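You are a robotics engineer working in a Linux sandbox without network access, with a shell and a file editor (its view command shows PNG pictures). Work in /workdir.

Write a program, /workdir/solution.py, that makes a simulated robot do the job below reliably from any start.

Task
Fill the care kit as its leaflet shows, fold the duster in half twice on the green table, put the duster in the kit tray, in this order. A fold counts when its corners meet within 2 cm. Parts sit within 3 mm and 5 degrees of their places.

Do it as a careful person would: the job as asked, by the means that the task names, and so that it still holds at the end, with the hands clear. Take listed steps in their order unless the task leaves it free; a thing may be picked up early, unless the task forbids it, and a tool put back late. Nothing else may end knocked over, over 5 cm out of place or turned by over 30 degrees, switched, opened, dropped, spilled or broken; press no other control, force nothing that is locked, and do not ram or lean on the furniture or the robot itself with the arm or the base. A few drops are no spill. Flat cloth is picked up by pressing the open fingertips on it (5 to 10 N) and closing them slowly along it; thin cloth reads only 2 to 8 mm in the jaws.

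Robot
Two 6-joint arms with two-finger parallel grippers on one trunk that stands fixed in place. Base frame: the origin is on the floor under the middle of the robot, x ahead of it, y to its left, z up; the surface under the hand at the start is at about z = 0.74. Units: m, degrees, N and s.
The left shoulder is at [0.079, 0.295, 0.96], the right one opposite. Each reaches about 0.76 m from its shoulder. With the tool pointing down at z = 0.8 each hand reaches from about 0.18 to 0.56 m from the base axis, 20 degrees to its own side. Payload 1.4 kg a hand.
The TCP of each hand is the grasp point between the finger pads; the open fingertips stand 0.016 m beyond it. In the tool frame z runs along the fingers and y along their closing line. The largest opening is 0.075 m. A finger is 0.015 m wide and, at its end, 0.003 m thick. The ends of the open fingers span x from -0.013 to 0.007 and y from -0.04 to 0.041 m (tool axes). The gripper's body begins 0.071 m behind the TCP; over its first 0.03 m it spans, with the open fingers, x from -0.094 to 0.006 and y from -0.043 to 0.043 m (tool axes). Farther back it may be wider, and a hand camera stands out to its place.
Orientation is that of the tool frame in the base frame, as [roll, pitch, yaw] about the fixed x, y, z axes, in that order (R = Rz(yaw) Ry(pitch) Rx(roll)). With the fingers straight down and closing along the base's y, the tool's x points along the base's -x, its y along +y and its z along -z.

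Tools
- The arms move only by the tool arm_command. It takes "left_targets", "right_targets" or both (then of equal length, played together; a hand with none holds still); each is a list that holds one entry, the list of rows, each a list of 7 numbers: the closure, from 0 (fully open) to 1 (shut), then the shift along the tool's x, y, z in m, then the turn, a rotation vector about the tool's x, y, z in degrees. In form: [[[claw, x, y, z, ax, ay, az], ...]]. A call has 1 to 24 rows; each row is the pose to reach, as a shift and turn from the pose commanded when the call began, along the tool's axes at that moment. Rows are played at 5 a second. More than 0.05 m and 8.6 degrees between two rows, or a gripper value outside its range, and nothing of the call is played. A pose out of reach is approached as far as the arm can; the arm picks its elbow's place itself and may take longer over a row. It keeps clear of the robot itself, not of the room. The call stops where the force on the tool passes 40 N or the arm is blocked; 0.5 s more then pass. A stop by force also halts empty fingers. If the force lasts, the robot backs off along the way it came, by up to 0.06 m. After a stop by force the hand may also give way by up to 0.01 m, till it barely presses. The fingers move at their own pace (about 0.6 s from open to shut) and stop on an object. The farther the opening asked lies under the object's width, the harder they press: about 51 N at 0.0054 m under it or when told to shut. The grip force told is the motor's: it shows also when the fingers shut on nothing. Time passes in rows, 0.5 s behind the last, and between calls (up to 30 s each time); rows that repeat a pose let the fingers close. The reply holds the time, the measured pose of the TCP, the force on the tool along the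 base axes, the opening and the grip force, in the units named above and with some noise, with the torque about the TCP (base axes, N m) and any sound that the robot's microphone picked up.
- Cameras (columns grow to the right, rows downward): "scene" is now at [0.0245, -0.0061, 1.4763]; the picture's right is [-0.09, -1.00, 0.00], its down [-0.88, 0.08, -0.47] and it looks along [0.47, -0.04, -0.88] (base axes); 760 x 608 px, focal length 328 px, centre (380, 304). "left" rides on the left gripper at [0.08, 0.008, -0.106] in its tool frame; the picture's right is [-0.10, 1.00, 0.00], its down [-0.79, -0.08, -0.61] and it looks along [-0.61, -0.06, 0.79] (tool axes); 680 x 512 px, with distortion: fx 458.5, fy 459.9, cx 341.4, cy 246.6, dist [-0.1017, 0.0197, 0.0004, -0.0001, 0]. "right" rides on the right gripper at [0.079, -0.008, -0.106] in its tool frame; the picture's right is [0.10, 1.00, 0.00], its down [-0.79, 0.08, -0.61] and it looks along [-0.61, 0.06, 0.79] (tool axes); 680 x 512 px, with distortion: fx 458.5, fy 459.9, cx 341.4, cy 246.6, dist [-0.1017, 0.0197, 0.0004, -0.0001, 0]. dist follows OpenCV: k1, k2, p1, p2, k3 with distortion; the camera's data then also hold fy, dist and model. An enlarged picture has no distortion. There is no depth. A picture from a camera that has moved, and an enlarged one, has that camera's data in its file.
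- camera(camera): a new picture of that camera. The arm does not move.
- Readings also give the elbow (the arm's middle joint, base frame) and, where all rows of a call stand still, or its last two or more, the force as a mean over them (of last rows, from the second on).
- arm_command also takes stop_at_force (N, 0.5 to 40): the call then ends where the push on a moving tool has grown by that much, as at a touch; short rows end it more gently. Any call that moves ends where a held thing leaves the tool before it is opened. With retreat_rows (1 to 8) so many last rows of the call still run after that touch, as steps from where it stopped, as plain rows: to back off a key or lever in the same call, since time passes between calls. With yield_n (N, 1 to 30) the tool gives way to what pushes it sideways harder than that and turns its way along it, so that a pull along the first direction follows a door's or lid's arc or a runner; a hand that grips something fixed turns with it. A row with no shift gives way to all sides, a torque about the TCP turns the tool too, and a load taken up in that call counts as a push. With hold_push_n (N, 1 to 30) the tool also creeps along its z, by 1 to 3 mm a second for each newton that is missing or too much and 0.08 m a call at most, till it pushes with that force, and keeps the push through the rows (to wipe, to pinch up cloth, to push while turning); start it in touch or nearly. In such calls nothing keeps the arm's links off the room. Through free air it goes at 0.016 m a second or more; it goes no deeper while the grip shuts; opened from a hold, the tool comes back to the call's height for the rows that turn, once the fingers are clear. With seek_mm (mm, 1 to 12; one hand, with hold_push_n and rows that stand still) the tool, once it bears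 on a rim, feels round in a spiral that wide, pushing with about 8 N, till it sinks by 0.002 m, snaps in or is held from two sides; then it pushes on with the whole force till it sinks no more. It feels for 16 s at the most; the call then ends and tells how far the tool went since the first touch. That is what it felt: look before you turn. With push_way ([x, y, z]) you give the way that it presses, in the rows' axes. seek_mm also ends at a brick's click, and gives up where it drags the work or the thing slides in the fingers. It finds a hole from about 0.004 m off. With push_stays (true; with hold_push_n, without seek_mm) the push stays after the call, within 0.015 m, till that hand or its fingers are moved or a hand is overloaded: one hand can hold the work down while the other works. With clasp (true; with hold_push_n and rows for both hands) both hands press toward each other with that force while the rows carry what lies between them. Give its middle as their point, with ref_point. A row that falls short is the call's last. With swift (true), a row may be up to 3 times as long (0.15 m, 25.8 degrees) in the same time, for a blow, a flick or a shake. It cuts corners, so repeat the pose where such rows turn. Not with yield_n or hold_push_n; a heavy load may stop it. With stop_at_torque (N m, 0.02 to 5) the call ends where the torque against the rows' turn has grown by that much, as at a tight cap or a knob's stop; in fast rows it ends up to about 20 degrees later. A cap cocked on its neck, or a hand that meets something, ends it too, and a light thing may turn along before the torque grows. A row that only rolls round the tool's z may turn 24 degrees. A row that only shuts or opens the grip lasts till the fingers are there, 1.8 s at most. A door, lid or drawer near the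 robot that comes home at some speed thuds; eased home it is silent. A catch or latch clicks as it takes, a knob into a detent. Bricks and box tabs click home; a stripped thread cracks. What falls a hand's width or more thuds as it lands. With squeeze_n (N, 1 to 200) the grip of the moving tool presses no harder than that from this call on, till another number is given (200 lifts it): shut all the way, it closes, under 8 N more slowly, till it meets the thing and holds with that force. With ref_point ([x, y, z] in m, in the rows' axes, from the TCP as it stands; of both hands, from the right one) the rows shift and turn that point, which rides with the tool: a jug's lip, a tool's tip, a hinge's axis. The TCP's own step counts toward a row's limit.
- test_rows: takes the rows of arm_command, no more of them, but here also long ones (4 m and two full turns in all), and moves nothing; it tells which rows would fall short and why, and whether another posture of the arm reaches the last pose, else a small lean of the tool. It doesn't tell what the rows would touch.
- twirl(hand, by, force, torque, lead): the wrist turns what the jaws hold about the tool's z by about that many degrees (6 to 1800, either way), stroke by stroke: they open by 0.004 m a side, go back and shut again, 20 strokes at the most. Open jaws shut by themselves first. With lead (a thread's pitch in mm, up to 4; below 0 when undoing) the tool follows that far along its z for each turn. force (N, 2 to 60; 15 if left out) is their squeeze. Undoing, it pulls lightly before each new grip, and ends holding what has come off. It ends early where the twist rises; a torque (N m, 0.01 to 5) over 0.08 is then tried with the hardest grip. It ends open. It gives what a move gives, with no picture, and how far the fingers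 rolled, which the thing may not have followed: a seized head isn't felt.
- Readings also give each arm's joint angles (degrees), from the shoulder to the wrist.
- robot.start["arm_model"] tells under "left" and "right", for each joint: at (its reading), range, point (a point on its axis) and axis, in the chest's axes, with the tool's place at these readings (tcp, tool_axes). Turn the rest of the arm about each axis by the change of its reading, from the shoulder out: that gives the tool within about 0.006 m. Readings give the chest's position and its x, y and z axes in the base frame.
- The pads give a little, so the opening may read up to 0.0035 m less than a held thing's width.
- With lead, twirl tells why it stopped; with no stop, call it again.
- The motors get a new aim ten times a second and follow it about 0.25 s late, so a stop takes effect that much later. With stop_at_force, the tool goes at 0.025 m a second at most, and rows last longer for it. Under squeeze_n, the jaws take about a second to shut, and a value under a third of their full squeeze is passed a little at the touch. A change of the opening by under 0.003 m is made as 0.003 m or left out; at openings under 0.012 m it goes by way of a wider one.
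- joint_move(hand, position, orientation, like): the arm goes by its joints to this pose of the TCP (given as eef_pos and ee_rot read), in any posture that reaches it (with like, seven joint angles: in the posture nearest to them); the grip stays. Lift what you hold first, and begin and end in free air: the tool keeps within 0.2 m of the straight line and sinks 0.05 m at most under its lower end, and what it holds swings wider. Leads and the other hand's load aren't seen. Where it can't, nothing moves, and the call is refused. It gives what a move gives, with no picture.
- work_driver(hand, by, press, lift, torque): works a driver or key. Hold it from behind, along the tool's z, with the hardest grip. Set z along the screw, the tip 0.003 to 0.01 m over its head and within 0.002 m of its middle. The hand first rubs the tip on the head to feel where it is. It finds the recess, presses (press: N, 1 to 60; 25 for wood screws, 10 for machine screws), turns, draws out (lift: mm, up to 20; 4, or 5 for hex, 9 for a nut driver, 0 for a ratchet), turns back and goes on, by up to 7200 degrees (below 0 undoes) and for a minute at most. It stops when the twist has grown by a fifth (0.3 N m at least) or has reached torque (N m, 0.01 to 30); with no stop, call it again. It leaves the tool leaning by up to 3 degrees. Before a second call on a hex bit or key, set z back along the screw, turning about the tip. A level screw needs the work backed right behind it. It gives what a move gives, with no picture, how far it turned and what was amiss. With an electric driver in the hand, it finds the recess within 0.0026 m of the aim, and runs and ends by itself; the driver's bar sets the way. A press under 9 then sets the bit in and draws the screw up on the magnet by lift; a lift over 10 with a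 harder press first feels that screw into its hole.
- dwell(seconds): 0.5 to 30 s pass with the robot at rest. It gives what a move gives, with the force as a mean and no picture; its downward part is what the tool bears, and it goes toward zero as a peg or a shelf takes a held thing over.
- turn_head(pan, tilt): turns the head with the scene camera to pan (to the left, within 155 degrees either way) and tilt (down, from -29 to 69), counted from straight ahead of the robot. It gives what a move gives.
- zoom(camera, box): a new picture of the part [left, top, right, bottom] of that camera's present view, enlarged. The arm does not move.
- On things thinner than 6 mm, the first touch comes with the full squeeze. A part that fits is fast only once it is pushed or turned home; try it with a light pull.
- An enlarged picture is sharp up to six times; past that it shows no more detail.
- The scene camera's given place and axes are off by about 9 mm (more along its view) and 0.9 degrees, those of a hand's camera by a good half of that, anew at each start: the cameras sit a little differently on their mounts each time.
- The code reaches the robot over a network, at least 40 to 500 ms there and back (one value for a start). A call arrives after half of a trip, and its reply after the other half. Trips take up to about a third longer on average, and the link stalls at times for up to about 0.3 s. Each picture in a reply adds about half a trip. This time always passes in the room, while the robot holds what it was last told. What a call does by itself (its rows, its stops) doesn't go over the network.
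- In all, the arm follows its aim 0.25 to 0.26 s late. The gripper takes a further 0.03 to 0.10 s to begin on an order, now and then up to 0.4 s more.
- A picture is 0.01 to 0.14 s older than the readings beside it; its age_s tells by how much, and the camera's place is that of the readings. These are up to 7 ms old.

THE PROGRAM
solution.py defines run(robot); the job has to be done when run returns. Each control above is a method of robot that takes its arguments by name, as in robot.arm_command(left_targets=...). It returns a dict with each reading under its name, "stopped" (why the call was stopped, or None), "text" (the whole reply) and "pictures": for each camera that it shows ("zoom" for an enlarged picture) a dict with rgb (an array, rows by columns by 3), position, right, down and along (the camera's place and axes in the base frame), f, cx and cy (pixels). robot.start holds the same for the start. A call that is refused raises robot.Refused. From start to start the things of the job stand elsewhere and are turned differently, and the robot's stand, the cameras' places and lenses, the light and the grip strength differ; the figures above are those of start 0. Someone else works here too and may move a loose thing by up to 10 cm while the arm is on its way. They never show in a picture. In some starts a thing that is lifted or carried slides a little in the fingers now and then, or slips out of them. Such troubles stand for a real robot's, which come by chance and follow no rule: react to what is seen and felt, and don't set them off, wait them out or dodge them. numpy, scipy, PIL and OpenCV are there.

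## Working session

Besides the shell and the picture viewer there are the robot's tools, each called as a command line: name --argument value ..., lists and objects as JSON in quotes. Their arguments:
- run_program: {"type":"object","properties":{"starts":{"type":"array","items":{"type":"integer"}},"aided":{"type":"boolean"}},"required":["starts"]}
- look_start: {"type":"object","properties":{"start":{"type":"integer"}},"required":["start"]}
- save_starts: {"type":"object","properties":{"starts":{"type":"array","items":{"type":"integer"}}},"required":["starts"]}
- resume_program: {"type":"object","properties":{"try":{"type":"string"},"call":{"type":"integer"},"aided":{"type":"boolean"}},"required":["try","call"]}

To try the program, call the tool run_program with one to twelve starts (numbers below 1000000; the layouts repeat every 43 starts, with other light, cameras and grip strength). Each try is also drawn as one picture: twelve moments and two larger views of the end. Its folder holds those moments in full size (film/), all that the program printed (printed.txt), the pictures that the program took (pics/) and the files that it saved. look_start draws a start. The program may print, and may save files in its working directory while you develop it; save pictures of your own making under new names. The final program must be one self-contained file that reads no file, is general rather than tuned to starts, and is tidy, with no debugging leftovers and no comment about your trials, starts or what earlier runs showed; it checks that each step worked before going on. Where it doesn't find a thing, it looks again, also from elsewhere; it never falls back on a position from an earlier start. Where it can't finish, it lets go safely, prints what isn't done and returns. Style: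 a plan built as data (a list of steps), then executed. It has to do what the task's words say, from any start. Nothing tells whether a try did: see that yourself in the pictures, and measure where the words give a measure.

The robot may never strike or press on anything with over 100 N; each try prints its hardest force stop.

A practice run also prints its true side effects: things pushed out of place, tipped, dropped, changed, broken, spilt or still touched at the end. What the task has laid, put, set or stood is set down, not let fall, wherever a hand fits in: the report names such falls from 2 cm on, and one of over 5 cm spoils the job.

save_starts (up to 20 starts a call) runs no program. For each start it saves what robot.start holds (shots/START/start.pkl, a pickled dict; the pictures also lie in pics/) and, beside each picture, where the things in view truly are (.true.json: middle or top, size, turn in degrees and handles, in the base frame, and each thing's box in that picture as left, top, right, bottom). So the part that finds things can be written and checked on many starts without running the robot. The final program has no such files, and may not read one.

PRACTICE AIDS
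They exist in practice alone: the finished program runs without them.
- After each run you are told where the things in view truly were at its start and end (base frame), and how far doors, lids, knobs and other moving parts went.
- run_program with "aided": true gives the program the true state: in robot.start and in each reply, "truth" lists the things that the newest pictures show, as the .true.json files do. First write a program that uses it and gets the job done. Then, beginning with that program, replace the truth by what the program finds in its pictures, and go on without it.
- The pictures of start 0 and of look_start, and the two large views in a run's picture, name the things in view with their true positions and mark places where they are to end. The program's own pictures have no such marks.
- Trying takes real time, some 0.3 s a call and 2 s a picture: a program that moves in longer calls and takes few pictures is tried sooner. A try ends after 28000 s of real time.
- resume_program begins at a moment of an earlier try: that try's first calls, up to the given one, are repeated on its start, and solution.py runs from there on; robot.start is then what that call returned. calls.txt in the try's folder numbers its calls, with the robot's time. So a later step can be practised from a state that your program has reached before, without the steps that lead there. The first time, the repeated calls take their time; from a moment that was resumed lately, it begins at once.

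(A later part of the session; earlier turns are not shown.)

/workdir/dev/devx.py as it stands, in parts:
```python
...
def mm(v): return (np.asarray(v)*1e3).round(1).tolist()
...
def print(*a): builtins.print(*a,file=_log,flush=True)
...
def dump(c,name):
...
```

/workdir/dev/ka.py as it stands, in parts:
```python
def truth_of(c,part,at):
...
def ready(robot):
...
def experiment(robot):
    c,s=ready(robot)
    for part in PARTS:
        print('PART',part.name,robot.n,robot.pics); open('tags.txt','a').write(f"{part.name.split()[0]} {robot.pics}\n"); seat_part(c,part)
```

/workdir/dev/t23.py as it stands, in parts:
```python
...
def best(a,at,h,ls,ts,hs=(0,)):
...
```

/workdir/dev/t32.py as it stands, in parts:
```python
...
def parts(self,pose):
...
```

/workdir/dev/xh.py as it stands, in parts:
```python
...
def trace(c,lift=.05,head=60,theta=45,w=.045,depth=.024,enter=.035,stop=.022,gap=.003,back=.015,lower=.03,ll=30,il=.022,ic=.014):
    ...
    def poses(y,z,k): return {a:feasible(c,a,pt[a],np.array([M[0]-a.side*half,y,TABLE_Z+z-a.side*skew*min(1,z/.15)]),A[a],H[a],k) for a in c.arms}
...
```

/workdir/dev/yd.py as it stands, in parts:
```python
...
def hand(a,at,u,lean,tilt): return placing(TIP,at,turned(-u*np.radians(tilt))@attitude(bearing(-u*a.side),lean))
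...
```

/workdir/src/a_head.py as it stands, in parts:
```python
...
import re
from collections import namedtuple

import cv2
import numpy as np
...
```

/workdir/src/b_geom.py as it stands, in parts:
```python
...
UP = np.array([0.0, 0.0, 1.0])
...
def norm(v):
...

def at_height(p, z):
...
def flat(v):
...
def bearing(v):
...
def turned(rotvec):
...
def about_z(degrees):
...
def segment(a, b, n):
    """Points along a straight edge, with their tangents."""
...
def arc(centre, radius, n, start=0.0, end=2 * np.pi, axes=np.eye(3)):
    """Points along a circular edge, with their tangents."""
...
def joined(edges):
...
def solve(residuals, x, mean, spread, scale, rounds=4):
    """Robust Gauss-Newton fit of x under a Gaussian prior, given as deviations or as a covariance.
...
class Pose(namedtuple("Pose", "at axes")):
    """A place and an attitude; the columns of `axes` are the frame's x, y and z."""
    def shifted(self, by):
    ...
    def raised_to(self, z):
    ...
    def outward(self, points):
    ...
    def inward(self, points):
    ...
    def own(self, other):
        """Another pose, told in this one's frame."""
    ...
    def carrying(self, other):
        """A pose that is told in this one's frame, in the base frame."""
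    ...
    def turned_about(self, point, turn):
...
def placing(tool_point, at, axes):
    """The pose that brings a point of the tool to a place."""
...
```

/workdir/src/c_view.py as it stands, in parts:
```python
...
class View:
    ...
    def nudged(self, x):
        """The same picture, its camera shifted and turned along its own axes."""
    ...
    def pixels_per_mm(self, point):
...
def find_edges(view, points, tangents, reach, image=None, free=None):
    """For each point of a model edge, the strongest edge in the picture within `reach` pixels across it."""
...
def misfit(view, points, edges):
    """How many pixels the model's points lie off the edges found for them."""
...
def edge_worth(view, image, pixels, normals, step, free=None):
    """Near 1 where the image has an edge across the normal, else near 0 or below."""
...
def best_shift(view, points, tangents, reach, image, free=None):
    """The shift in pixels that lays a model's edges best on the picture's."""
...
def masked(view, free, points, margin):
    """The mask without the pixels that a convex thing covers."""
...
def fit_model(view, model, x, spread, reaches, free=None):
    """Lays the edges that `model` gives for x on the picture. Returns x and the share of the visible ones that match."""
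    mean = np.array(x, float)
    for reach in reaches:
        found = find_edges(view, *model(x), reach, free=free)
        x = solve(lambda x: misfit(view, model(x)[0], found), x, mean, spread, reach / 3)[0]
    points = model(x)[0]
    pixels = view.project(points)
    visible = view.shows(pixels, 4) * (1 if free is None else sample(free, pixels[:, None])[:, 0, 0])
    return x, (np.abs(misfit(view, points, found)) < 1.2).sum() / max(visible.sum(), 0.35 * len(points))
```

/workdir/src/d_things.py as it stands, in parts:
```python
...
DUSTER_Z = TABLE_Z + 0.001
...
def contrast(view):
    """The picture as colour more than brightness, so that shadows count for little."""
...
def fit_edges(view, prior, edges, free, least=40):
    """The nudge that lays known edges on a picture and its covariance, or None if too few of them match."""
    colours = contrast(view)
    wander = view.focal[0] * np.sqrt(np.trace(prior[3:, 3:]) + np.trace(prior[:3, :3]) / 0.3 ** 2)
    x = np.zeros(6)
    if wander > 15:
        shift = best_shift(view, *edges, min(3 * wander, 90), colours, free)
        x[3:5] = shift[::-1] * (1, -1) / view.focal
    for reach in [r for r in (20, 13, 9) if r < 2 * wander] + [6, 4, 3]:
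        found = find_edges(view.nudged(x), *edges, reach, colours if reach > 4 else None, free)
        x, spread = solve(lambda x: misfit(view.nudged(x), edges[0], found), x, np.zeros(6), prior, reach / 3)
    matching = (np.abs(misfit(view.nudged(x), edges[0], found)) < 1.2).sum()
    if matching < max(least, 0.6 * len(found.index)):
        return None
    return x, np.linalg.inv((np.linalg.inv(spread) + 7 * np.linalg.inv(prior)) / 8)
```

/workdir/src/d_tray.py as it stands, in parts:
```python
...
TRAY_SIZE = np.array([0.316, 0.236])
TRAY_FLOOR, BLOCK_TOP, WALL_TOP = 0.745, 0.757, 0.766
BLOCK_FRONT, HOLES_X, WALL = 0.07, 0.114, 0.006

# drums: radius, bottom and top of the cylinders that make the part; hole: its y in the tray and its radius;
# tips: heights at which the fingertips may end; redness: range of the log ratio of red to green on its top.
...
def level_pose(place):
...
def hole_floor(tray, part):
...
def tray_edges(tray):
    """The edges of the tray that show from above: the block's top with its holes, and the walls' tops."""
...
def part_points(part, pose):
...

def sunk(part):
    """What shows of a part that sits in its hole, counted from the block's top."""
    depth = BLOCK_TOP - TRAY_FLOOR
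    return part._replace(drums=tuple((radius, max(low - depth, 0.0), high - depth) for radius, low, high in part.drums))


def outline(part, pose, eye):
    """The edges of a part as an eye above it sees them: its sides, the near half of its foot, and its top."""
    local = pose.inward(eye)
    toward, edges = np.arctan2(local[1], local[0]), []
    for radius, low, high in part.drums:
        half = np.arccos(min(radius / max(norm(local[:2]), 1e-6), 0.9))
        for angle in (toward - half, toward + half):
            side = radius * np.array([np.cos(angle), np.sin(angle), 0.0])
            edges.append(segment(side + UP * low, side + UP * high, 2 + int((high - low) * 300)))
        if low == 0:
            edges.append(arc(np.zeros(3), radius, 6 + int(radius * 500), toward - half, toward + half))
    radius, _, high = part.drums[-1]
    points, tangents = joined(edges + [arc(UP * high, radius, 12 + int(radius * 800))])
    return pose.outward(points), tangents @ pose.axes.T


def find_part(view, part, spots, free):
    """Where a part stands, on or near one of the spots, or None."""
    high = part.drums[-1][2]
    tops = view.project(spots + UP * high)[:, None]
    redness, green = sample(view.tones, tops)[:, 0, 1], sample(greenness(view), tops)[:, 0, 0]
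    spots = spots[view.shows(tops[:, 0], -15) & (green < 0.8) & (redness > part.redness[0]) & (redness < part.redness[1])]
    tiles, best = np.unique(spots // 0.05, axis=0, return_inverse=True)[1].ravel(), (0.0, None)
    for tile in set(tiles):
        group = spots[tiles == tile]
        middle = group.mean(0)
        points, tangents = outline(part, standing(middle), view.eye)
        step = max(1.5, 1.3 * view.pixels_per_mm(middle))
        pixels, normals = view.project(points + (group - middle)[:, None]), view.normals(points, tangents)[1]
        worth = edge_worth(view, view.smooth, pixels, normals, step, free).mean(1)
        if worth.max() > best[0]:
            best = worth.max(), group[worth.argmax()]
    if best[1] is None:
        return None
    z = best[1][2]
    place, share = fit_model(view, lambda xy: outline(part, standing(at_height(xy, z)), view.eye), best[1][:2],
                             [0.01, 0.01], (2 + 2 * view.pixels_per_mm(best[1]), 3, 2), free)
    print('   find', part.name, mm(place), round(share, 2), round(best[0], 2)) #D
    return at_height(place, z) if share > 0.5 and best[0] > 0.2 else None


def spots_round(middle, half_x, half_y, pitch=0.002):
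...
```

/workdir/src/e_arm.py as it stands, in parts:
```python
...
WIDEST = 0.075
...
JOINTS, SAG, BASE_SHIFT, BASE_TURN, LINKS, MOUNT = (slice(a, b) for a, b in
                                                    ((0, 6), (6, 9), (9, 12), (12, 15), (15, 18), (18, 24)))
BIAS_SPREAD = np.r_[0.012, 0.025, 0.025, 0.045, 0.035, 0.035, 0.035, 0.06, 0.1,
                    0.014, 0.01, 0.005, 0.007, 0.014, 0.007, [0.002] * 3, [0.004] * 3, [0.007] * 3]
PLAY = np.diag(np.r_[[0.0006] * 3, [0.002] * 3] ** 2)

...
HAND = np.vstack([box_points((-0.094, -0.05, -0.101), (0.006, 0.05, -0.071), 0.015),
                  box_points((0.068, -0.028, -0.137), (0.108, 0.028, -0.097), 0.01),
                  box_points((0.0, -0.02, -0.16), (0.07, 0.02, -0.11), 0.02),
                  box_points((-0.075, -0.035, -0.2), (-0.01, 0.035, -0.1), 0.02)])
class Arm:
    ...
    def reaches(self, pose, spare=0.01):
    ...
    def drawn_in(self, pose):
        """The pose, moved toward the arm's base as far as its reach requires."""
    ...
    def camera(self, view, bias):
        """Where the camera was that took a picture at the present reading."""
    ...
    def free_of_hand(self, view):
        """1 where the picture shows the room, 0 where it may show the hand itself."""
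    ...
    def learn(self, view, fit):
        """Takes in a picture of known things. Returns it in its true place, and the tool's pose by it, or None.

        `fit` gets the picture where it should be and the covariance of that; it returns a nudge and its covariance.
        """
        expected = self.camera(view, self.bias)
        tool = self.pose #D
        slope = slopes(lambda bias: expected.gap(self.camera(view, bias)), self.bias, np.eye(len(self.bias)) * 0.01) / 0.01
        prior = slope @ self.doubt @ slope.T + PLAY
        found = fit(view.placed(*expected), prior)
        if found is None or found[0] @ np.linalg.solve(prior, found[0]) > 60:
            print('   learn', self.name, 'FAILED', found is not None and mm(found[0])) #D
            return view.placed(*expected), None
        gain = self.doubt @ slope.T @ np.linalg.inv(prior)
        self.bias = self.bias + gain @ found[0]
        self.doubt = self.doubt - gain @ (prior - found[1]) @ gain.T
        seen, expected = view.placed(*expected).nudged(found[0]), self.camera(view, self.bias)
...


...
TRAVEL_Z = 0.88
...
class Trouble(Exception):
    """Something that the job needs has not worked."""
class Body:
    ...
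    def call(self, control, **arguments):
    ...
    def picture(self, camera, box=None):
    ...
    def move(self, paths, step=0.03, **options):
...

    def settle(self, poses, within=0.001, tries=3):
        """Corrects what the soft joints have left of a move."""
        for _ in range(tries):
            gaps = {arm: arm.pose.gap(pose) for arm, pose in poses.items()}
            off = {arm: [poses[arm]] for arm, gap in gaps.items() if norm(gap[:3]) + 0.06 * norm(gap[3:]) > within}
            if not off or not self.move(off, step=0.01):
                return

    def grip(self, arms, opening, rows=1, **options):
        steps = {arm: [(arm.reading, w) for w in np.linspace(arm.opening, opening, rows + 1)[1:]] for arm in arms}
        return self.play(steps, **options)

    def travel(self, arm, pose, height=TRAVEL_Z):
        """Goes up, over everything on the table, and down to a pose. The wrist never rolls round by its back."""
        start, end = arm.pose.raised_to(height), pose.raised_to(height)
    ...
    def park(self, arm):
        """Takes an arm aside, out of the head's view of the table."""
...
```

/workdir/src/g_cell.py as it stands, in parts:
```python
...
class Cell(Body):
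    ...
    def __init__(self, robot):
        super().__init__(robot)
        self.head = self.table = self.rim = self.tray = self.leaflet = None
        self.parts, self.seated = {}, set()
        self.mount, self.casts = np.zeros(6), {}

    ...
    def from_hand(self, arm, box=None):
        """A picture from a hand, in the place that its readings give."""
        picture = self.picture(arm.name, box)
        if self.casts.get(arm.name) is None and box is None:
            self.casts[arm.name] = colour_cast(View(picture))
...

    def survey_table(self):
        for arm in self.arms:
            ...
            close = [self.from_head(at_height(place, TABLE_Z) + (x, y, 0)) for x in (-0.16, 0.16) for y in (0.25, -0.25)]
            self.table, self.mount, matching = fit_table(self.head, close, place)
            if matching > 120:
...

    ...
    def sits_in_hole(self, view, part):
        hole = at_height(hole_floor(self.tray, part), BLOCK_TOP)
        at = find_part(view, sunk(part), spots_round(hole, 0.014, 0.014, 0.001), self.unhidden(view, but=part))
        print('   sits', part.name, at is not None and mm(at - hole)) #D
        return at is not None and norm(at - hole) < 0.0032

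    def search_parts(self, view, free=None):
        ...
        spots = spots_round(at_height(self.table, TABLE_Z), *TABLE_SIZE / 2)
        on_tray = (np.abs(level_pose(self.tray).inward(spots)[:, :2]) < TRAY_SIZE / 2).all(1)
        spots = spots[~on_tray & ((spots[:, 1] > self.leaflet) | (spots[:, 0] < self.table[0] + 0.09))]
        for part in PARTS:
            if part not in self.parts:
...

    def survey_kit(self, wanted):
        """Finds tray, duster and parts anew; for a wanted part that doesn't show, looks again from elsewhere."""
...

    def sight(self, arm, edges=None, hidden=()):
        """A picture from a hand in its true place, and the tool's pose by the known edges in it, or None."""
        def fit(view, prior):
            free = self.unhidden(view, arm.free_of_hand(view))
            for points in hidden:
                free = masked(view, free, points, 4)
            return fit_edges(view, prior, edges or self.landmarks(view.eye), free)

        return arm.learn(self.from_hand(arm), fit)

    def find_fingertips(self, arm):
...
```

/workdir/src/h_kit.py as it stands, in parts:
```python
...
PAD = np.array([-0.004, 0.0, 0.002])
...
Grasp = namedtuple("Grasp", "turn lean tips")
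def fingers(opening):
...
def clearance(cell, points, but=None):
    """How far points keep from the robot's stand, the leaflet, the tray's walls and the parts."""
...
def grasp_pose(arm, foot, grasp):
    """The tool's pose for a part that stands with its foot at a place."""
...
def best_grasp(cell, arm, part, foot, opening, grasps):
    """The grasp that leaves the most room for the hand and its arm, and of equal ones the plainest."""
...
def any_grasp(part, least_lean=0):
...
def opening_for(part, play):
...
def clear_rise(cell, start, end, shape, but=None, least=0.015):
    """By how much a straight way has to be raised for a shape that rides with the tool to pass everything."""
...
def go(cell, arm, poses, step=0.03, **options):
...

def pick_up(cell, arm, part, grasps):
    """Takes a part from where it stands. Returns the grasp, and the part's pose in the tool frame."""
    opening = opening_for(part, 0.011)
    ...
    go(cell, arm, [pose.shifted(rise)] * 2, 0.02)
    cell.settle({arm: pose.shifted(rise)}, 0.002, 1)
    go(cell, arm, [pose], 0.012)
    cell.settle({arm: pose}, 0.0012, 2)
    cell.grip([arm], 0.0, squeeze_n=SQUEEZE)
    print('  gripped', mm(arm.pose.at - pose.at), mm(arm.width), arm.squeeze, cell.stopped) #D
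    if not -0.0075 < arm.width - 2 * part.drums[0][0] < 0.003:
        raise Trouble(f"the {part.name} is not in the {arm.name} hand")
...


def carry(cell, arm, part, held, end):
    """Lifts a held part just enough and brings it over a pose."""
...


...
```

View /workdir/pics/m.png

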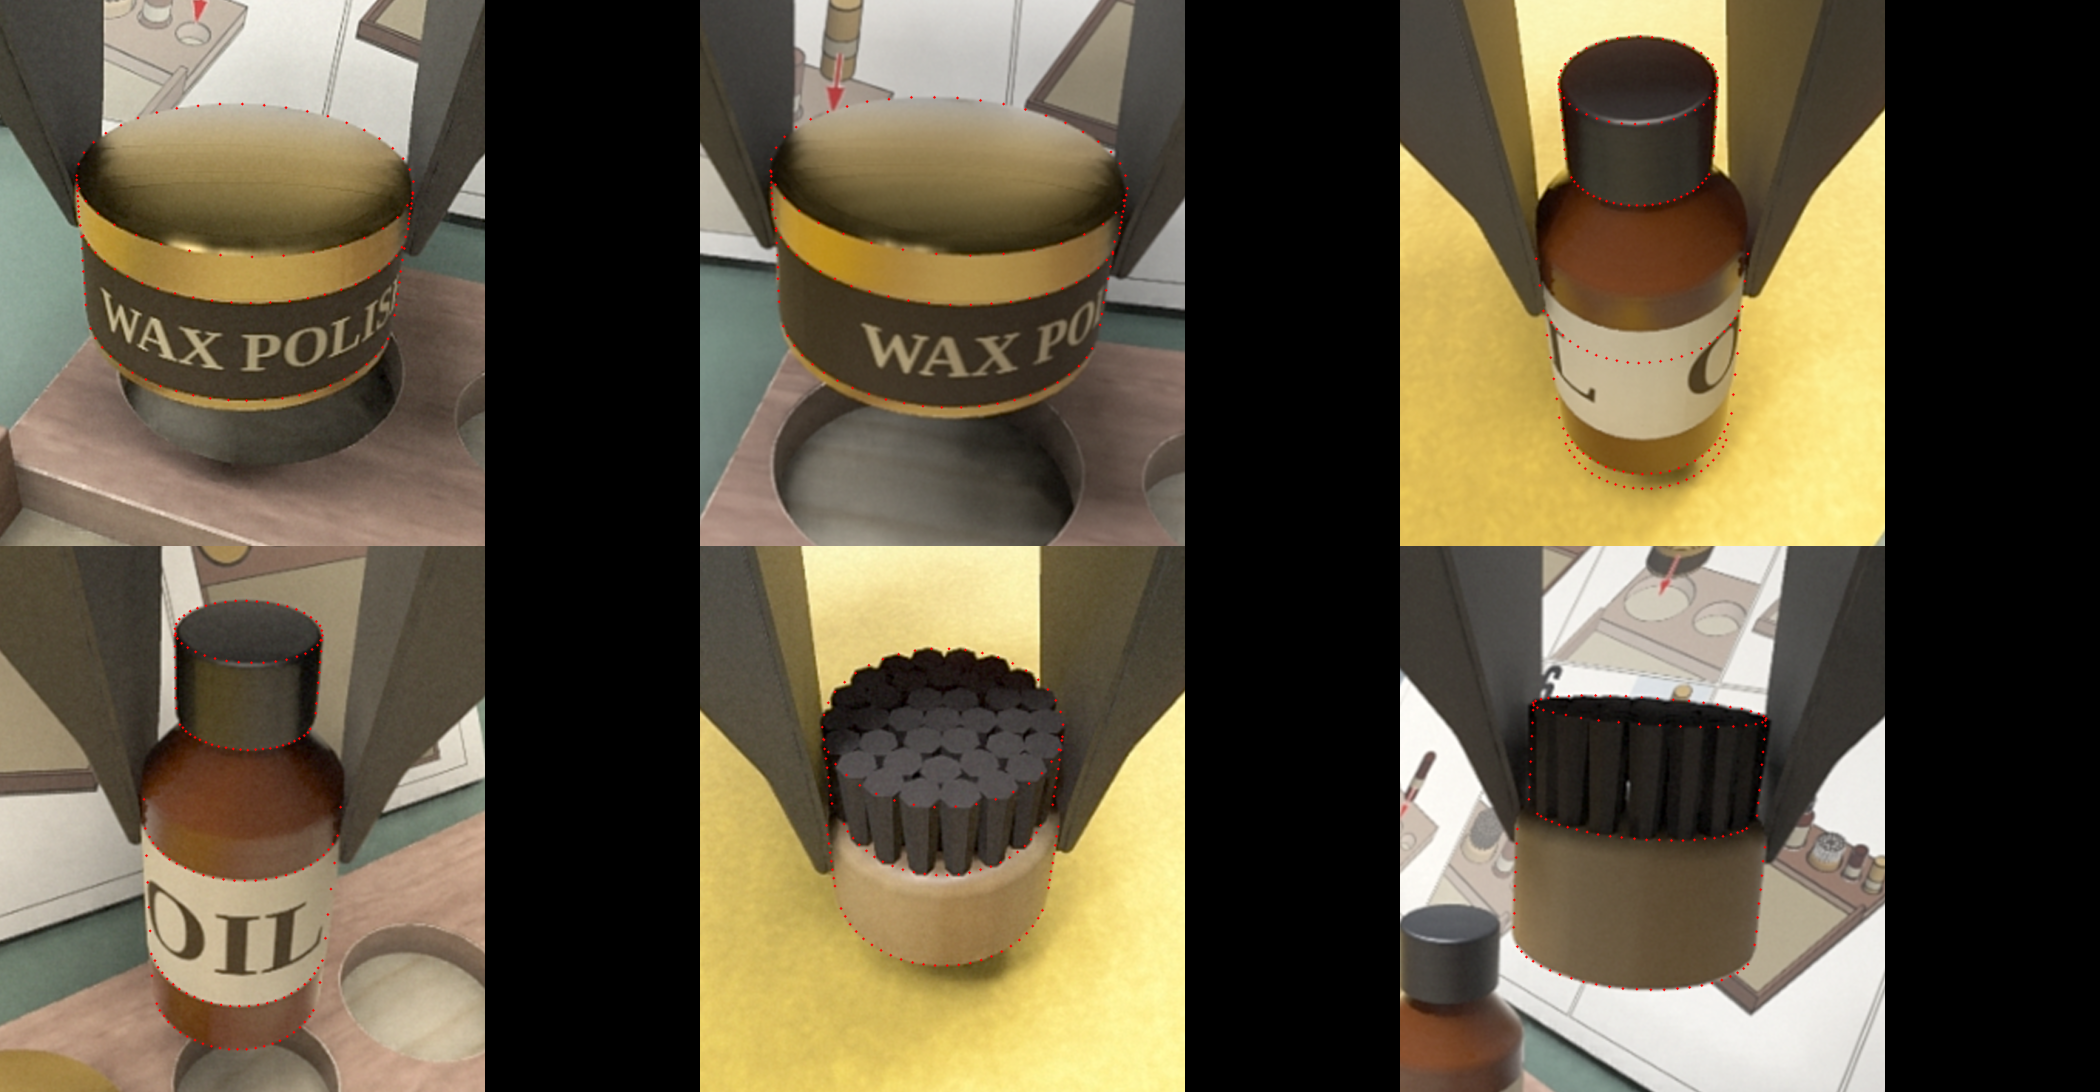

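```bash
cd /workdir; python3 - <<'E'
s=open('src/d_tray.py').read()
a=s.index('# drums: radius'); b=s.index('PARTS = ')
s=s[:a]+'''# drums: radius, bottom and top of the cylinders that make a part; rings: radius and height of the lines round it;
# hole: its y in the tray and its radius; tips: heights for the fingertips; redness: log red to green of its top.
Part = namedtuple("Part", "name drums rings hole tips redness")
TIN = Part("polish tin", ((0.0276, 0.0, 0.0205), (0.028, 0.0205, 0.0282)), ((0.0276, 0.002), (0.028, 0.0205)),
           (0.0812, 0.0292), (0.014,), (-9, 9))
BOTTLE = Part("oil bottle", ((0.017, 0.0, 0.05), (0.011, 0.0636, 0.078)), ((0.017, 0.0), (0.017, 0.0125), (0.017, 0.0425)),
              (0.0217, 0.0188), (0.032, 0.024), (-9, 0.25))
BRUSH = Part("buffing brush", ((0.02, 0.0, 0.02), (0.0185, 0.0216, 0.038)), ((0.02, 0.0), (0.0177, 0.0216)),
             (-0.0299, 0.0217), (0.012,), (-9, 0.3))
DARK_STICK = Part("dark filler stick", ((0.0095, 0.0, 0.05),), ((0.0095, 0.0),), (-0.0696, 0.0112), (0.028, 0.037), (0.28, 9))
LIGHT_STICK = DARK_STICK._replace(name="light filler stick", hole=(-0.0994, 0.0112), redness=(-0.15, 0.28))
'''+s[b:]
a=s.index('def sunk('); b=s.index('def find_part')
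s=s[:a]+'''def sunk(part):
    """What shows of a part that sits in its hole."""
    return part._replace(drums=tuple((radius, max(low, HOLE_DEPTH), high) for radius, low, high in part.drums),
                         rings=tuple(ring for ring in part.rings if ring[1] > HOLE_DEPTH))


def outline(part, pose, eye):
    """The edges of a part as an eye above it sees them: its sides, the near half of its rings, and its top."""
    local = pose.inward(eye)
    toward = np.arctan2(local[1], local[0])
    half = np.arccos(min(part.drums[0][0] / max(norm(local[:2]), 1e-6), 0.9))
    edges = [arc(UP * z, radius, 7 + int(radius * 500), toward - 0.85 * half, toward + 0.85 * half) for radius, z in part.rings]
    for radius, low, high in part.drums:
        for angle in (toward - half, toward + half):
            side = radius * np.array([np.cos(angle), np.sin(angle), 0.0])
            edges.append(segment(side + UP * low, side + UP * high, 2 + int((high - low) * 300)))
    points, tangents = joined(edges + [arc(UP * high, radius, 12 + int(radius * 800))])
    return pose.outward(points), tangents @ pose.axes.T


'''+s[b:]
s=s.replace("BLOCK_FRONT, HOLES_X, WALL = 0.07, 0.114, 0.006\n","BLOCK_FRONT, HOLES_X, WALL, HOLE_DEPTH = 0.07, 0.114, 0.006, BLOCK_TOP - TRAY_FLOOR\n")
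s=s.replace("np.unique(spots // 0.05, axis=0","np.unique(spots // (0.05, 0.05, 0.003), axis=0")
s=s.replace("share > 0.5 and best[0] > 0.2","share > 0.5 and best[0] > 0.3")
open('src/d_tray.py','w').write(s)

s=open('src/c_view.py').read()
s=s.replace("    return x, (np.abs(misfit(view, points, found)) < 1.2).sum() / max","    near = max(1.2, 0.6 * view.pixels_per_mm(points.mean(0)))\n    return x, (np.abs(misfit(view, points, found)) < near).sum() / max")
open('src/c_view.py','w').write(s)

s=open('src/d_things.py').read()
a=s.index('    colours = contrast(view)'); b=s.index('    matching = ')
s=s[:a]+'''    colours, x = contrast(view), np.zeros(6)
    wander = view.focal[0] * np.sqrt(np.trace(prior[3:, 3:]) + np.trace(prior[:3, :3]) / 0.3 ** 2)
    x[3:5] = best_shift(view, *edges, np.clip(3 * wander, 30, 90), colours, free)[::-1] * (1, -1) / view.focal
    for reach in [r for r in (20, 13) if r < 2 * wander] + [9, 6, 4, 3]:
        found = find_edges(view.nudged(x), *edges, reach, colours if reach > 4 else None, free)
        x, spread = solve(lambda x: misfit(view.nudged(x), edges[0], found), x, np.zeros(6), prior, reach / 3)
'''+s[b:]
s=s.replace("found)) < 1.2).sum()\n    if matching <","found)) < 1.4).sum()\n    print('   match', matching, len(found.index)) #D\n    if matching <")
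open('src/d_things.py','w').write(s)

s=open('src/e_arm.py').read()
s=s.replace("        expected = self.camera(view, self.bias)\n        tool = self.pose #D\n","        expected = self.camera(view, self.bias)\n        self.doubt = self.doubt + DRIFT\n        tool = self.pose #D\n")
s=s.replace("PLAY = np.diag","DRIFT = np.diag(np.r_[BIAS_SPREAD[:MOUNT.start] * 0.025, np.zeros(6)] ** 2)\nPLAY = np.diag")
s=s.replace("found[0]) > 60:","found[0]) > 100:")
a=s.index('    def settle('); b=s.index('    def grip(')
s=s[:a]+'''    def settle(self, poses, within=0.001, tries=3):
        """Corrects what the soft joints have left of a move. Small turns are let be, as they would unsettle the place."""
        for _ in range(tries):
            off = {}
            for arm, pose in poses.items():
                gap = arm.pose.gap(pose)
                if norm(gap[3:]) > 0.02:
                    off[arm] = [pose]
                elif norm(gap[:3]) > within:
                    off[arm] = [arm.pose._replace(at=pose.at)]
            if not off or not self.move(off, step=0.01):
                return

'''+s[b:]
open('src/e_arm.py','w').write(s)

s=open('src/g_cell.py').read()
s=s.replace("        picture = self.picture(arm.name, box)\n","        self.call(\"dwell\", seconds=0.5)\n        picture = self.picture(arm.name, box)\n")
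s=s.replace('''"""A picture from a hand, in the place that its readings give."""''','''"""A picture from a hand at rest, in the place that its readings give."""''')
s=s.replace("        hole = at_height(hole_floor(self.tray, part), BLOCK_TOP)\n","        hole = hole_floor(self.tray, part)\n").replace("< 0.0032","< 0.004")
s=s.replace('''        on_tray = (np.abs(level_pose(self.tray).inward(spots)[:, :2]) < TRAY_SIZE / 2).all(1)
        spots = spots[~on_tray & ((spots[:, 1] > self.leaflet) | (spots[:, 0] < self.table[0] + 0.09))]
''','''        in_tray = level_pose(self.tray).inward(spots)
        on_tray = (np.abs(in_tray[:, :2]) < TRAY_SIZE / 2).all(1)
        spots[on_tray, 2] = np.where(in_tray[on_tray, 0] > BLOCK_FRONT, BLOCK_TOP, TRAY_FLOOR)
        spots = spots[(spots[:, 1] > self.leaflet) | (spots[:, 0] < self.table[0] + 0.09)]
''')
s=s.replace("        return arm.learn(self.from_hand(arm), fit)\n","        seen = arm.learn(self.from_hand(arm), fit)\n        keep(self, arm, *seen) #D\n        return seen\n")
open('src/g_cell.py','w').write(s)

s=open('src/h_kit.py').read()
a=s.index('def carry('); 
s=s[:a]+'''def carry(cell, arm, load, end):
    """Lifts a held part just enough and brings it over a pose."""
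    start = arm.pose
    rise = UP * clear_rise(cell, start, end, np.vstack([HAND, fingers(arm.width), part_points(load.part, load.held)]))
    go(cell, arm, [start.shifted(rise)], 0.012)
    go(cell, arm, [arm.drawn_in(start.toward(end, share).shifted(rise)) for share in (0.33, 0.67)] + [end.shifted(rise)], 0.025)
    print('  carried', mm(rise[2]), mm(arm.width)) #D


def measure_hold(cell, arm, load, edges=None):
    """Looks how a part lies in the hand. Returns how far its foot is from where the readings put it, or None."""
    def moved(x):
        return load.held.shifted(load.held.axes @ x[:3]).turned_about(PAD, turned(load.held.axes @ np.r_[x[3:], 0.0]))

    def model(x):
        return outline(load.part, (seen or arm.pose).carrying(moved(x)), view.eye)

    def worth(x):
        pixels, normals = view.normals(*model(x))
        return edge_worth(view, view.smooth, pixels[None], normals, 3.0, free).mean() - 4 * abs(x[2]) - abs(x[4]) / 4

    view, seen = cell.sight(arm, edges, part_points(load.part, arm.pose.carrying(load.held)))
    free = arm.free_of_hand(view)
    x = max((np.array([0.0, aside, slid, 0.0, swung]) for aside in (-0.001, 0.0, 0.001)
             for slid in np.arange(-0.016, 0.0061, 0.001) for swung in np.arange(-4, 5) * 0.07), key=worth)
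    print('  rough', mm(x[:3]), np.degrees(x[4]).round(), round(worth(x), 2)) #D
    x, share = fit_model(view, model, x * (1, 0, 1, 1, 1), [0.0015, 0.001, 0.002, 0.006, 0.02], (7, 5, 3), free)
    print('  hold', mm(x[:3]), np.degrees(x[3:]).round(1), round(share, 2)) #D
    if share > 0.55:
        load.held = moved(x)
    print('  foot', truth_of(cell, load.part, (seen or arm.pose).outward(load.held.at))) #D
    return seen and seen.outward(load.held.at) - arm.pose.outward(load.held.at)


def bring_foot(cell, arm, load, foot, **options):
    """Brings a held part's foot to a place, and rights the part if it leans."""
    pose = arm.pose
    lean = np.cross(pose.axes @ load.held.axes[:, 2], UP)
    axes = turned(lean) @ pose.axes if norm(lean) > 0.03 else pose.axes
    return cell.move({arm: [placing(load.held.at, foot, axes)]}, options.pop("step", 0.01), **options)


def let_go_of(cell, arm, load, play):
    cell.parts[load.part] = arm.pose.outward(load.held.at)
    cell.loads.pop(arm)
    cell.grip([arm], opening_for(load.part, play), squeeze_n=200)
    start = arm.pose
    go(cell, arm, [start.shifted(UP * clear_rise(cell, start, start, np.vstack([HAND, fingers(WIDEST)]), least=0.04))], 0.012)


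def stand_on_duster(cell, arm, load):
    """Stands a held part on the duster, where both hands reach it."""
    grasp, rim = load.grasp._replace(turn=0), cell.rim[0]
    spots = sorted(spots_round(at_height(rim.mean(0), DUSTER_Z), 0.13, 0.13, 0.01), key=lambda at: norm(at[:2] - (0.38, 0.0)))
    spot = next((at for at in spots if cv2.pointPolygonTest(rim[:, :2].astype(np.float32), tuple(at[:2]), True) > 0.05
                 and clearance(cell, at[None]) > 0.07 and arm.reaches(grasp_pose(arm, at, grasp), 0.015)), None)
    if spot is None:
        raise Trouble("there is no free spot on the duster to stand a part on")
    carry(cell, arm, load, grasp_pose(arm, spot, grasp))
    measure_hold(cell, arm, load)
    bring_foot(cell, arm, load, spot + UP * 0.007)
    bring_foot(cell, arm, load, spot - UP * 0.002, step=0.003, stop_at_force=6)
    print('  stood', mm(arm.pose.outward(load.held.at) - spot), cell.stopped) #D
    let_go_of(cell, arm, load, 0.008)
    cell.parts[load.part][2] = DUSTER_Z


def insert(cell, part):
    """The right hand takes a part and sets it into its hole."""
    arm, rim = cell.right, hole_floor(cell.tray, part) + UP * HOLE_DEPTH
    least = next((lean for lean in range(0, 45, 3)
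                  if arm.reaches(grasp_pose(arm, cell.parts[part], Grasp(0, lean, part.tips[0])), 0.015)), 45)
    grasp = best_grasp(cell, arm, part, rim - UP * HOLE_DEPTH, opening_for(part, 0.003), any_grasp(part, least))
    load = pick_up(cell, arm, part, [grasp._replace(turn=turn) for turn in range(-70, 71, 10)])
    carry(cell, arm, load, grasp_pose(arm, rim, grasp))
    bring_foot(cell, arm, load, rim + UP * 0.017, stop_at_force=8)
    slack = None
    for above in (0.008, 0.0035):
        found = measure_hold(cell, arm, load, tray_edges(cell.tray))
        slack = slack if found is None else found
        if slack is None:
            raise Trouble("the kit tray is no longer where it was")
        bring_foot(cell, arm, load, rim - slack + UP * above)
    rim = rim + WRONG #D
    for above in (0.0025, 0.002, 0.0015):
        print('  over', mm(arm.pose.outward(load.held.at) + slack - rim)) #D
        if norm(flat(arm.pose.outward(load.held.at) + slack - rim)) > 0.0006:
            bring_foot(cell, arm, load, rim - slack + UP * above)
    bring_foot(cell, arm, load, rim - slack - UP * HOLE_DEPTH, step=0.003, stop_at_force=6)
    print('  down', mm(arm.pose.outward(load.held.at) + slack - rim), arm.force, cell.stopped) #D
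    if (rim - slack - arm.pose.outward(load.held.at))[2] < HOLE_DEPTH / 2:
        cell.grip([arm], 0.0, 3, hold_push_n=4, seek_mm=6, push_way=(arm.reading.axes.T @ -UP).tolist())
        print('  seek', mm(arm.pose.outward(load.held.at) + slack - rim), arm.force, cell.stopped) #D
    if (rim - slack - arm.pose.outward(load.held.at))[2] < HOLE_DEPTH / 2:
        raise Trouble(f"the {part.name} did not go into its hole")
    let_go_of(cell, arm, load, 0.003)


def seat_part(cell, part):
    """Looks where a part is and moves it on, until it is seen in its hole."""
    for _ in range(5):
        cell.survey_kit(part)
        if part in cell.seated:
            return
        try:
            if not cell.right.reaches(grasp_pose(cell.right, cell.parts[part], Grasp(0, 20, part.tips[0])), 0.015):
                stand_on_duster(cell, cell.left, pick_up(cell, cell.left, part, any_grasp(part)))
                cell.park(cell.left)
            insert(cell, part)
        except Trouble as trouble:
            print(f"Trying again: {trouble}.")
            empty_hands(cell)
    raise Trouble(f"the {part.name} is not in its hole")


def empty_hands(cell):
    """Stands what a hand still holds on the duster, and raises both hands."""
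    for arm in cell.arms:
        load = cell.loads.get(arm)
        if load and holds(arm, load.part):
            stand_on_duster(cell, arm, load)
        cell.loads.pop(arm, None)
        cell.grip([arm], min(WIDEST, arm.width + 0.008), squeeze_n=200, limp=True)
        cell.move({arm: [arm.pose.raised_to(TRAVEL_Z)]}, 0.015, limp=True)

'''
a=s.index("    if not -0.0075 <"); b=s.index("def carry(")
s=s[:a]+'''    if not holds(arm, part):
        raise Trouble(f"the {part.name} is not in the {arm.name} hand")
    held = arm.pose.own(Pose(cell.parts.pop(part), about_z(bearing(np.cross(pose.axes[:, 1], UP)))))
    cell.loads[arm] = SimpleNamespace(part=part, grasp=grasp, held=held._replace(at=held.at * (1, 0, 1)))
    return cell.loads[arm]


'''+s[b:]
s=s.replace('''def pick_up(cell, arm, part, grasps):
    """Takes a part from where it stands. Returns the grasp, and the part's pose in the tool frame."""''','''def holds(arm, part):
    return -0.006 < arm.width - 2 * part.drums[0][0] < 0.003


def pick_up(cell, arm, part, grasps):
    """Takes a part from where it stands. Returns the load: part, grasp, and the part's pose in the tool frame."""''')
s=s.replace("    cell.settle({arm: pose.shifted(rise)}, 0.002, 1)\n    go(cell, arm, [pose], 0.012)\n    cell.settle({arm: pose}, 0.0012, 2)\n","    go(cell, arm, [pose.shifted(UP * 0.008)], 0.012)\n    cell.settle({arm: pose}, 0.0015, 2)\n")
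open('src/h_kit.py','w').write(s)
s=open('src/g_cell.py').read()
s=s.replace("self.parts, self.seated = {}, set()","self.parts, self.seated, self.loads = {}, set(), {}")
s=s.replace("def sight(self, arm, edges=None, hidden=()):","def sight(self, arm, edges=None, carried=None):").replace('''            for points in hidden:
                free = masked(view, free, points, 4)
''','''            if carried is not None:
                free = masked(view, free, carried, 6)
''')
open('src/g_cell.py','w').write(s)
s=open('src/a_head.py').read().replace("from collections import namedtuple\n","from collections import namedtuple\nfrom types import SimpleNamespace\n"); open('src/a_head.py','w').write(s)
s=open('dev/ka.py').read()
s=s.replace("    c,s=ready(robot)\n","    global WRONG\n    c,s=ready(robot); WRONG=np.array({30:(.003,0,0),33:(0,.003,0)}.get(s,(0,0,0)))\n")
s+='''
KEEP=[]
def keep(c,a,view,seen):
    KEEP.append(dict(pic=c.robot.pics,arm=a.name,eye=view.eye,axes=view.axes,tool=tuple(seen or a.pose),ok=seen is not None,width=a.width,tray=c.tray,parts={p.name:v for p,v in c.parts.items()},load=c.loads.get(a) and (c.loads[a].part.name,tuple(c.loads[a].held))))
    pickle.dump(KEEP,open('keep.pkl','wb'))
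'''
open('dev/ka.py','w').write(s)
E
./mk.sh dev/ka.py
```

```text
(no output)
```

run_program --starts '[0,8,30,11,14,33]' --aided true

```text
start 0: the program ran to its end; ended at 342 s after 272 calls; force stops 0; side effects: none; picture: runs/062_start0/film.png
truly, at the start (base frame, m): polish tin middle [0.356, 0.335, 0.755], turned 120.0 degrees; oil bottle middle [0.445, 0.283, 0.779], turned 68.0 degrees; buffing brush middle [0.637, 0.288, 0.759], turned 42.0 degrees; filler stick middle [0.701, 0.227, 0.765], turned -64.0 degrees; filler stick middle [0.264, 0.264, 0.765], turned -78.0 degrees; duster middle [0.423, 0.032, 0.74], its own corners [[0.253, 0.196, 0.741], [0.262, -0.128, 0.741], [0.585, -0.125, 0.741], [0.576, 0.198, 0.741]], 100% lying open; green table top [0.535, -0.02, 0.74], turned -90.0 degrees; kit tray top [0.389, -0.286, 0.745], turned -90.0 degrees; kit tray middle [0.43, -0.286, 0.753], turned -90.0 degrees
truly, at the end (base frame, m): polish tin middle [0.544, -0.206, 0.76], turned 38.0 degrees; oil bottle middle [0.542, -0.265, 0.784], turned 19.0 degrees; buffing brush middle [0.543, -0.315, 0.764], turned -105.0 degrees; filler stick middle [0.544, -0.356, 0.77], turned 141.0 degrees; filler stick middle [0.545, -0.386, 0.77], turned 127.0 degrees; duster middle [0.423, 0.032, 0.74], its own corners [[0.253, 0.196, 0.741], [0.262, -0.128, 0.741], [0.584, -0.125, 0.741], [0.576, 0.198, 0.741]], 100% lying open; green table top [0.535, -0.02, 0.74], turned -90.0 degrees; kit tray top [0.389, -0.286, 0.745], turned -90.0 degrees

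start 8: the program ran to its end; ended at 416 s after 282 calls; force stops 0; side effects: none; picture: runs/062_start8/film.png
truly, at the start (base frame, m): polish tin middle [0.301, 0.248, 0.755], turned 179.0 degrees; oil bottle middle [0.621, 0.328, 0.779], turned 78.0 degrees; buffing brush middle [0.386, 0.275, 0.759], turned 40.0 degrees; filler stick middle [0.478, 0.333, 0.765], turned -32.0 degrees; filler stick middle [0.456, 0.285, 0.765], turned -167.0 degrees; duster middle [0.434, 0.024, 0.74], its own corners [[0.269, 0.193, 0.741], [0.268, -0.131, 0.741], [0.591, -0.137, 0.741], [0.592, 0.186, 0.741]], 100% lying open; green table top [0.535, -0.02, 0.74], turned -90.0 degrees; kit tray top [0.389, -0.286, 0.745], turned -90.0 degrees; kit tray middle [0.43, -0.286, 0.753], turned -90.0 degrees
truly, at the end (base frame, m): polish tin middle [0.543, -0.202, 0.76], turned 96.0 degrees; oil bottle middle [0.542, -0.264, 0.784], turned 25.0 degrees; buffing brush middle [0.544, -0.314, 0.764], turned -93.0 degrees; filler stick middle [0.544, -0.355, 0.77], turned 174.0 degrees; filler stick middle [0.544, -0.386, 0.77], turned 30.0 degrees; duster middle [0.434, 0.024, 0.74], its own corners [[0.269, 0.193, 0.741], [0.268, -0.131, 0.741], [0.591, -0.137, 0.741], [0.592, 0.186, 0.741]], 100% lying open; green table top [0.535, -0.02, 0.74], turned -90.0 degrees; kit tray top [0.389, -0.286, 0.745], turned -90.0 degrees

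start 30: the program ran to its end; ended at 698 s after 444 calls; force stops 0; side effects: none; picture: runs/062_start30/film.png
truly, at the start (base frame, m): polish tin middle [0.379, 0.441, 0.755], turned -51.0 degrees; oil bottle middle [0.397, 0.304, 0.779], turned 178.0 degrees; buffing brush middle [0.605, 0.307, 0.759], turned 144.0 degrees; filler stick middle [0.347, 0.27, 0.765], turned -53.0 degrees; filler stick middle [0.492, 0.451, 0.765], turned -105.0 degrees; duster middle [0.452, 0.068, 0.74], its own corners [[0.27, 0.22, 0.741], [0.301, -0.102, 0.741], [0.623, -0.078, 0.741], [0.592, 0.244, 0.741]], 100% lying open; green table top [0.535, 0.03, 0.74], turned -90.0 degrees; kit tray top [0.389, -0.236, 0.745], turned -90.0 degrees; kit tray middle [0.43, -0.236, 0.753], turned -90.0 degrees
truly, at the end (base frame, m): polish tin middle [0.546, -0.154, 0.76], turned -143.0 degrees; oil bottle middle [0.545, -0.215, 0.784], turned 120.0 degrees; buffing brush middle [0.545, -0.264, 0.764], turned 2.0 degrees; filler stick middle [0.546, -0.305, 0.77], turned -64.0 degrees; filler stick middle [0.452, -0.146, 0.77], turned 145.0 degrees; duster middle [0.446, 0.067, 0.74], its own corners [[0.268, 0.221, 0.741], [0.293, -0.098, 0.741], [0.611, -0.083, 0.741], [0.591, 0.238, 0.741]], 100% lying open; green table top [0.535, 0.03, 0.74], turned -90.0 degrees; kit tray top [0.389, -0.236, 0.745], turned -90.0 degrees; kit tray middle [0.43, -0.236, 0.753], turned -90.0 degrees; care kit leaflet middle [0.737, -0.131, 0.873], turned -90.0 degrees

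start 11: the program ran to its end; ended at 351 s after 220 calls; force stops 0; side effects: none; picture: runs/062_start11/film.png
truly, at the start (base frame, m): polish tin middle [0.354, 0.162, 0.755], turned -110.0 degrees; oil bottle middle [0.483, 0.226, 0.779], turned -18.0 degrees; buffing brush middle [0.65, 0.237, 0.759], turned -38.0 degrees; filler stick middle [0.592, 0.128, 0.765], turned 153.0 degrees; filler stick middle [0.503, 0.136, 0.765], turned -172.0 degrees; duster middle [0.488, -0.079, 0.74], its own corners [[0.325, 0.092, 0.741], [0.32, -0.232, 0.741], [0.643, -0.243, 0.741], [0.648, 0.08, 0.741]], 100% lying open; green table top [0.585, -0.12, 0.74], turned -90.0 degrees; kit tray top [0.439, -0.386, 0.745], turned -90.0 degrees; kit tray middle [0.48, -0.386, 0.753], turned -90.0 degrees
truly, at the end (base frame, m): polish tin middle [0.592, -0.304, 0.76], turned -168.0 degrees; oil bottle middle [0.593, -0.364, 0.784], turned -130.0 degrees; buffing brush middle [0.591, -0.416, 0.764], turned -68.0 degrees; filler stick middle [0.583, -0.457, 0.771], turned 23.0 degrees; filler stick middle [0.503, 0.136, 0.765], turned -172.0 degrees; duster middle [0.488, -0.079, 0.74], its own corners [[0.325, 0.092, 0.741], [0.32, -0.232, 0.741], [0.643, -0.243, 0.741], [0.648, 0.08, 0.741]], 100% lying open; green table top [0.585, -0.12, 0.74], turned -90.0 degrees; kit tray top [0.436, -0.385, 0.745], turned -90.0 degrees

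start 14: the program ran to its end; ended at 550 s after 401 calls; force stops 1, the hardest at 40 N; side effects: ck pale is still touched; picture: runs/062_start14/film.png
truly, at the start (base frame, m): polish tin middle [0.423, 0.418, 0.755], turned 28.0 degrees; oil bottle middle [0.679, 0.383, 0.779], turned -144.0 degrees; buffing brush middle [0.544, 0.39, 0.759], turned 39.0 degrees; filler stick middle [0.738, 0.304, 0.765], turned 170.0 degrees; filler stick middle [0.523, 0.318, 0.765], turned 159.0 degrees; duster middle [0.537, 0.109, 0.74], its own corners [[0.358, 0.264, 0.741], [0.383, -0.058, 0.741], [0.705, -0.04, 0.741], [0.68, 0.282, 0.741]], 100% lying open; green table top [0.635, 0.03, 0.74], turned -90.0 degrees; kit tray top [0.489, -0.236, 0.745], turned -90.0 degrees; kit tray middle [0.53, -0.236, 0.753], turned -90.0 degrees
truly, at the end (base frame, m): polish tin middle [0.642, -0.156, 0.76], turned -54.0 degrees; oil bottle middle [0.643, -0.216, 0.784], turned 156.0 degrees; buffing brush middle [0.642, -0.268, 0.764], turned 0.0 degrees; filler stick middle [0.641, -0.306, 0.77], turned 28.0 degrees; filler stick middle [0.601, -0.336, 0.796], turned 8.0 degrees; duster middle [0.537, 0.11, 0.74], its own corners [[0.358, 0.264, 0.741], [0.385, -0.054, 0.741], [0.705, -0.04, 0.741], [0.681, 0.283, 0.741]], 100% lying open; green table top [0.635, 0.03, 0.74], turned -90.0 degrees; kit tray top [0.488, -0.236, 0.745], turned -90.0 degrees; kit tray middle [0.529, -0.236, 0.753], turned -90.0 degrees; care kit leaflet middle [0.836, -0.138, 0.873], turned -91.0 degrees

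start 33: the program ran to its end; ended at 626 s after 445 calls; force stops 0; side effects: none; picture: runs/062_start33/film.png
truly, at the start (base frame, m): polish tin middle [0.403, 0.275, 0.755], turned 30.0 degrees; oil bottle middle [0.552, 0.317, 0.779], turned -18.0 degrees; buffing brush middle [0.486, 0.205, 0.759], turned 69.0 degrees; filler stick middle [0.555, 0.236, 0.765], turned 59.0 degrees; filler stick middle [0.639, 0.307, 0.765], turned 59.0 degrees; duster middle [0.536, -0.031, 0.74], its own corners [[0.356, 0.124, 0.741], [0.383, -0.199, 0.741], [0.705, -0.179, 0.741], [0.679, 0.143, 0.741]], 100% lying open; green table top [0.635, -0.07, 0.74], turned -90.0 degrees; kit tray top [0.489, -0.336, 0.745], turned -90.0 degrees
truly, at the end (base frame, m): polish tin middle [0.646, -0.252, 0.76], turned -39.0 degrees; oil bottle middle [0.645, -0.31, 0.784], turned -136.0 degrees; buffing brush middle [0.645, -0.362, 0.764], turned 47.0 degrees; filler stick middle [0.644, -0.403, 0.77], turned -72.0 degrees; filler stick middle [0.433, -0.003, 0.766], turned 20.0 degrees; duster middle [0.536, -0.031, 0.74], its own corners [[0.357, 0.122, 0.741], [0.383, -0.199, 0.741], [0.705, -0.179, 0.741], [0.679, 0.143, 0.741]], 100% lying open; green table top [0.635, -0.07, 0.74], turned -90.0 degrees; kit tray top [0.49, -0.335, 0.745], turned -90.0 degrees; kit tray middle [0.531, -0.335, 0.753], turned -90.0 degrees
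```

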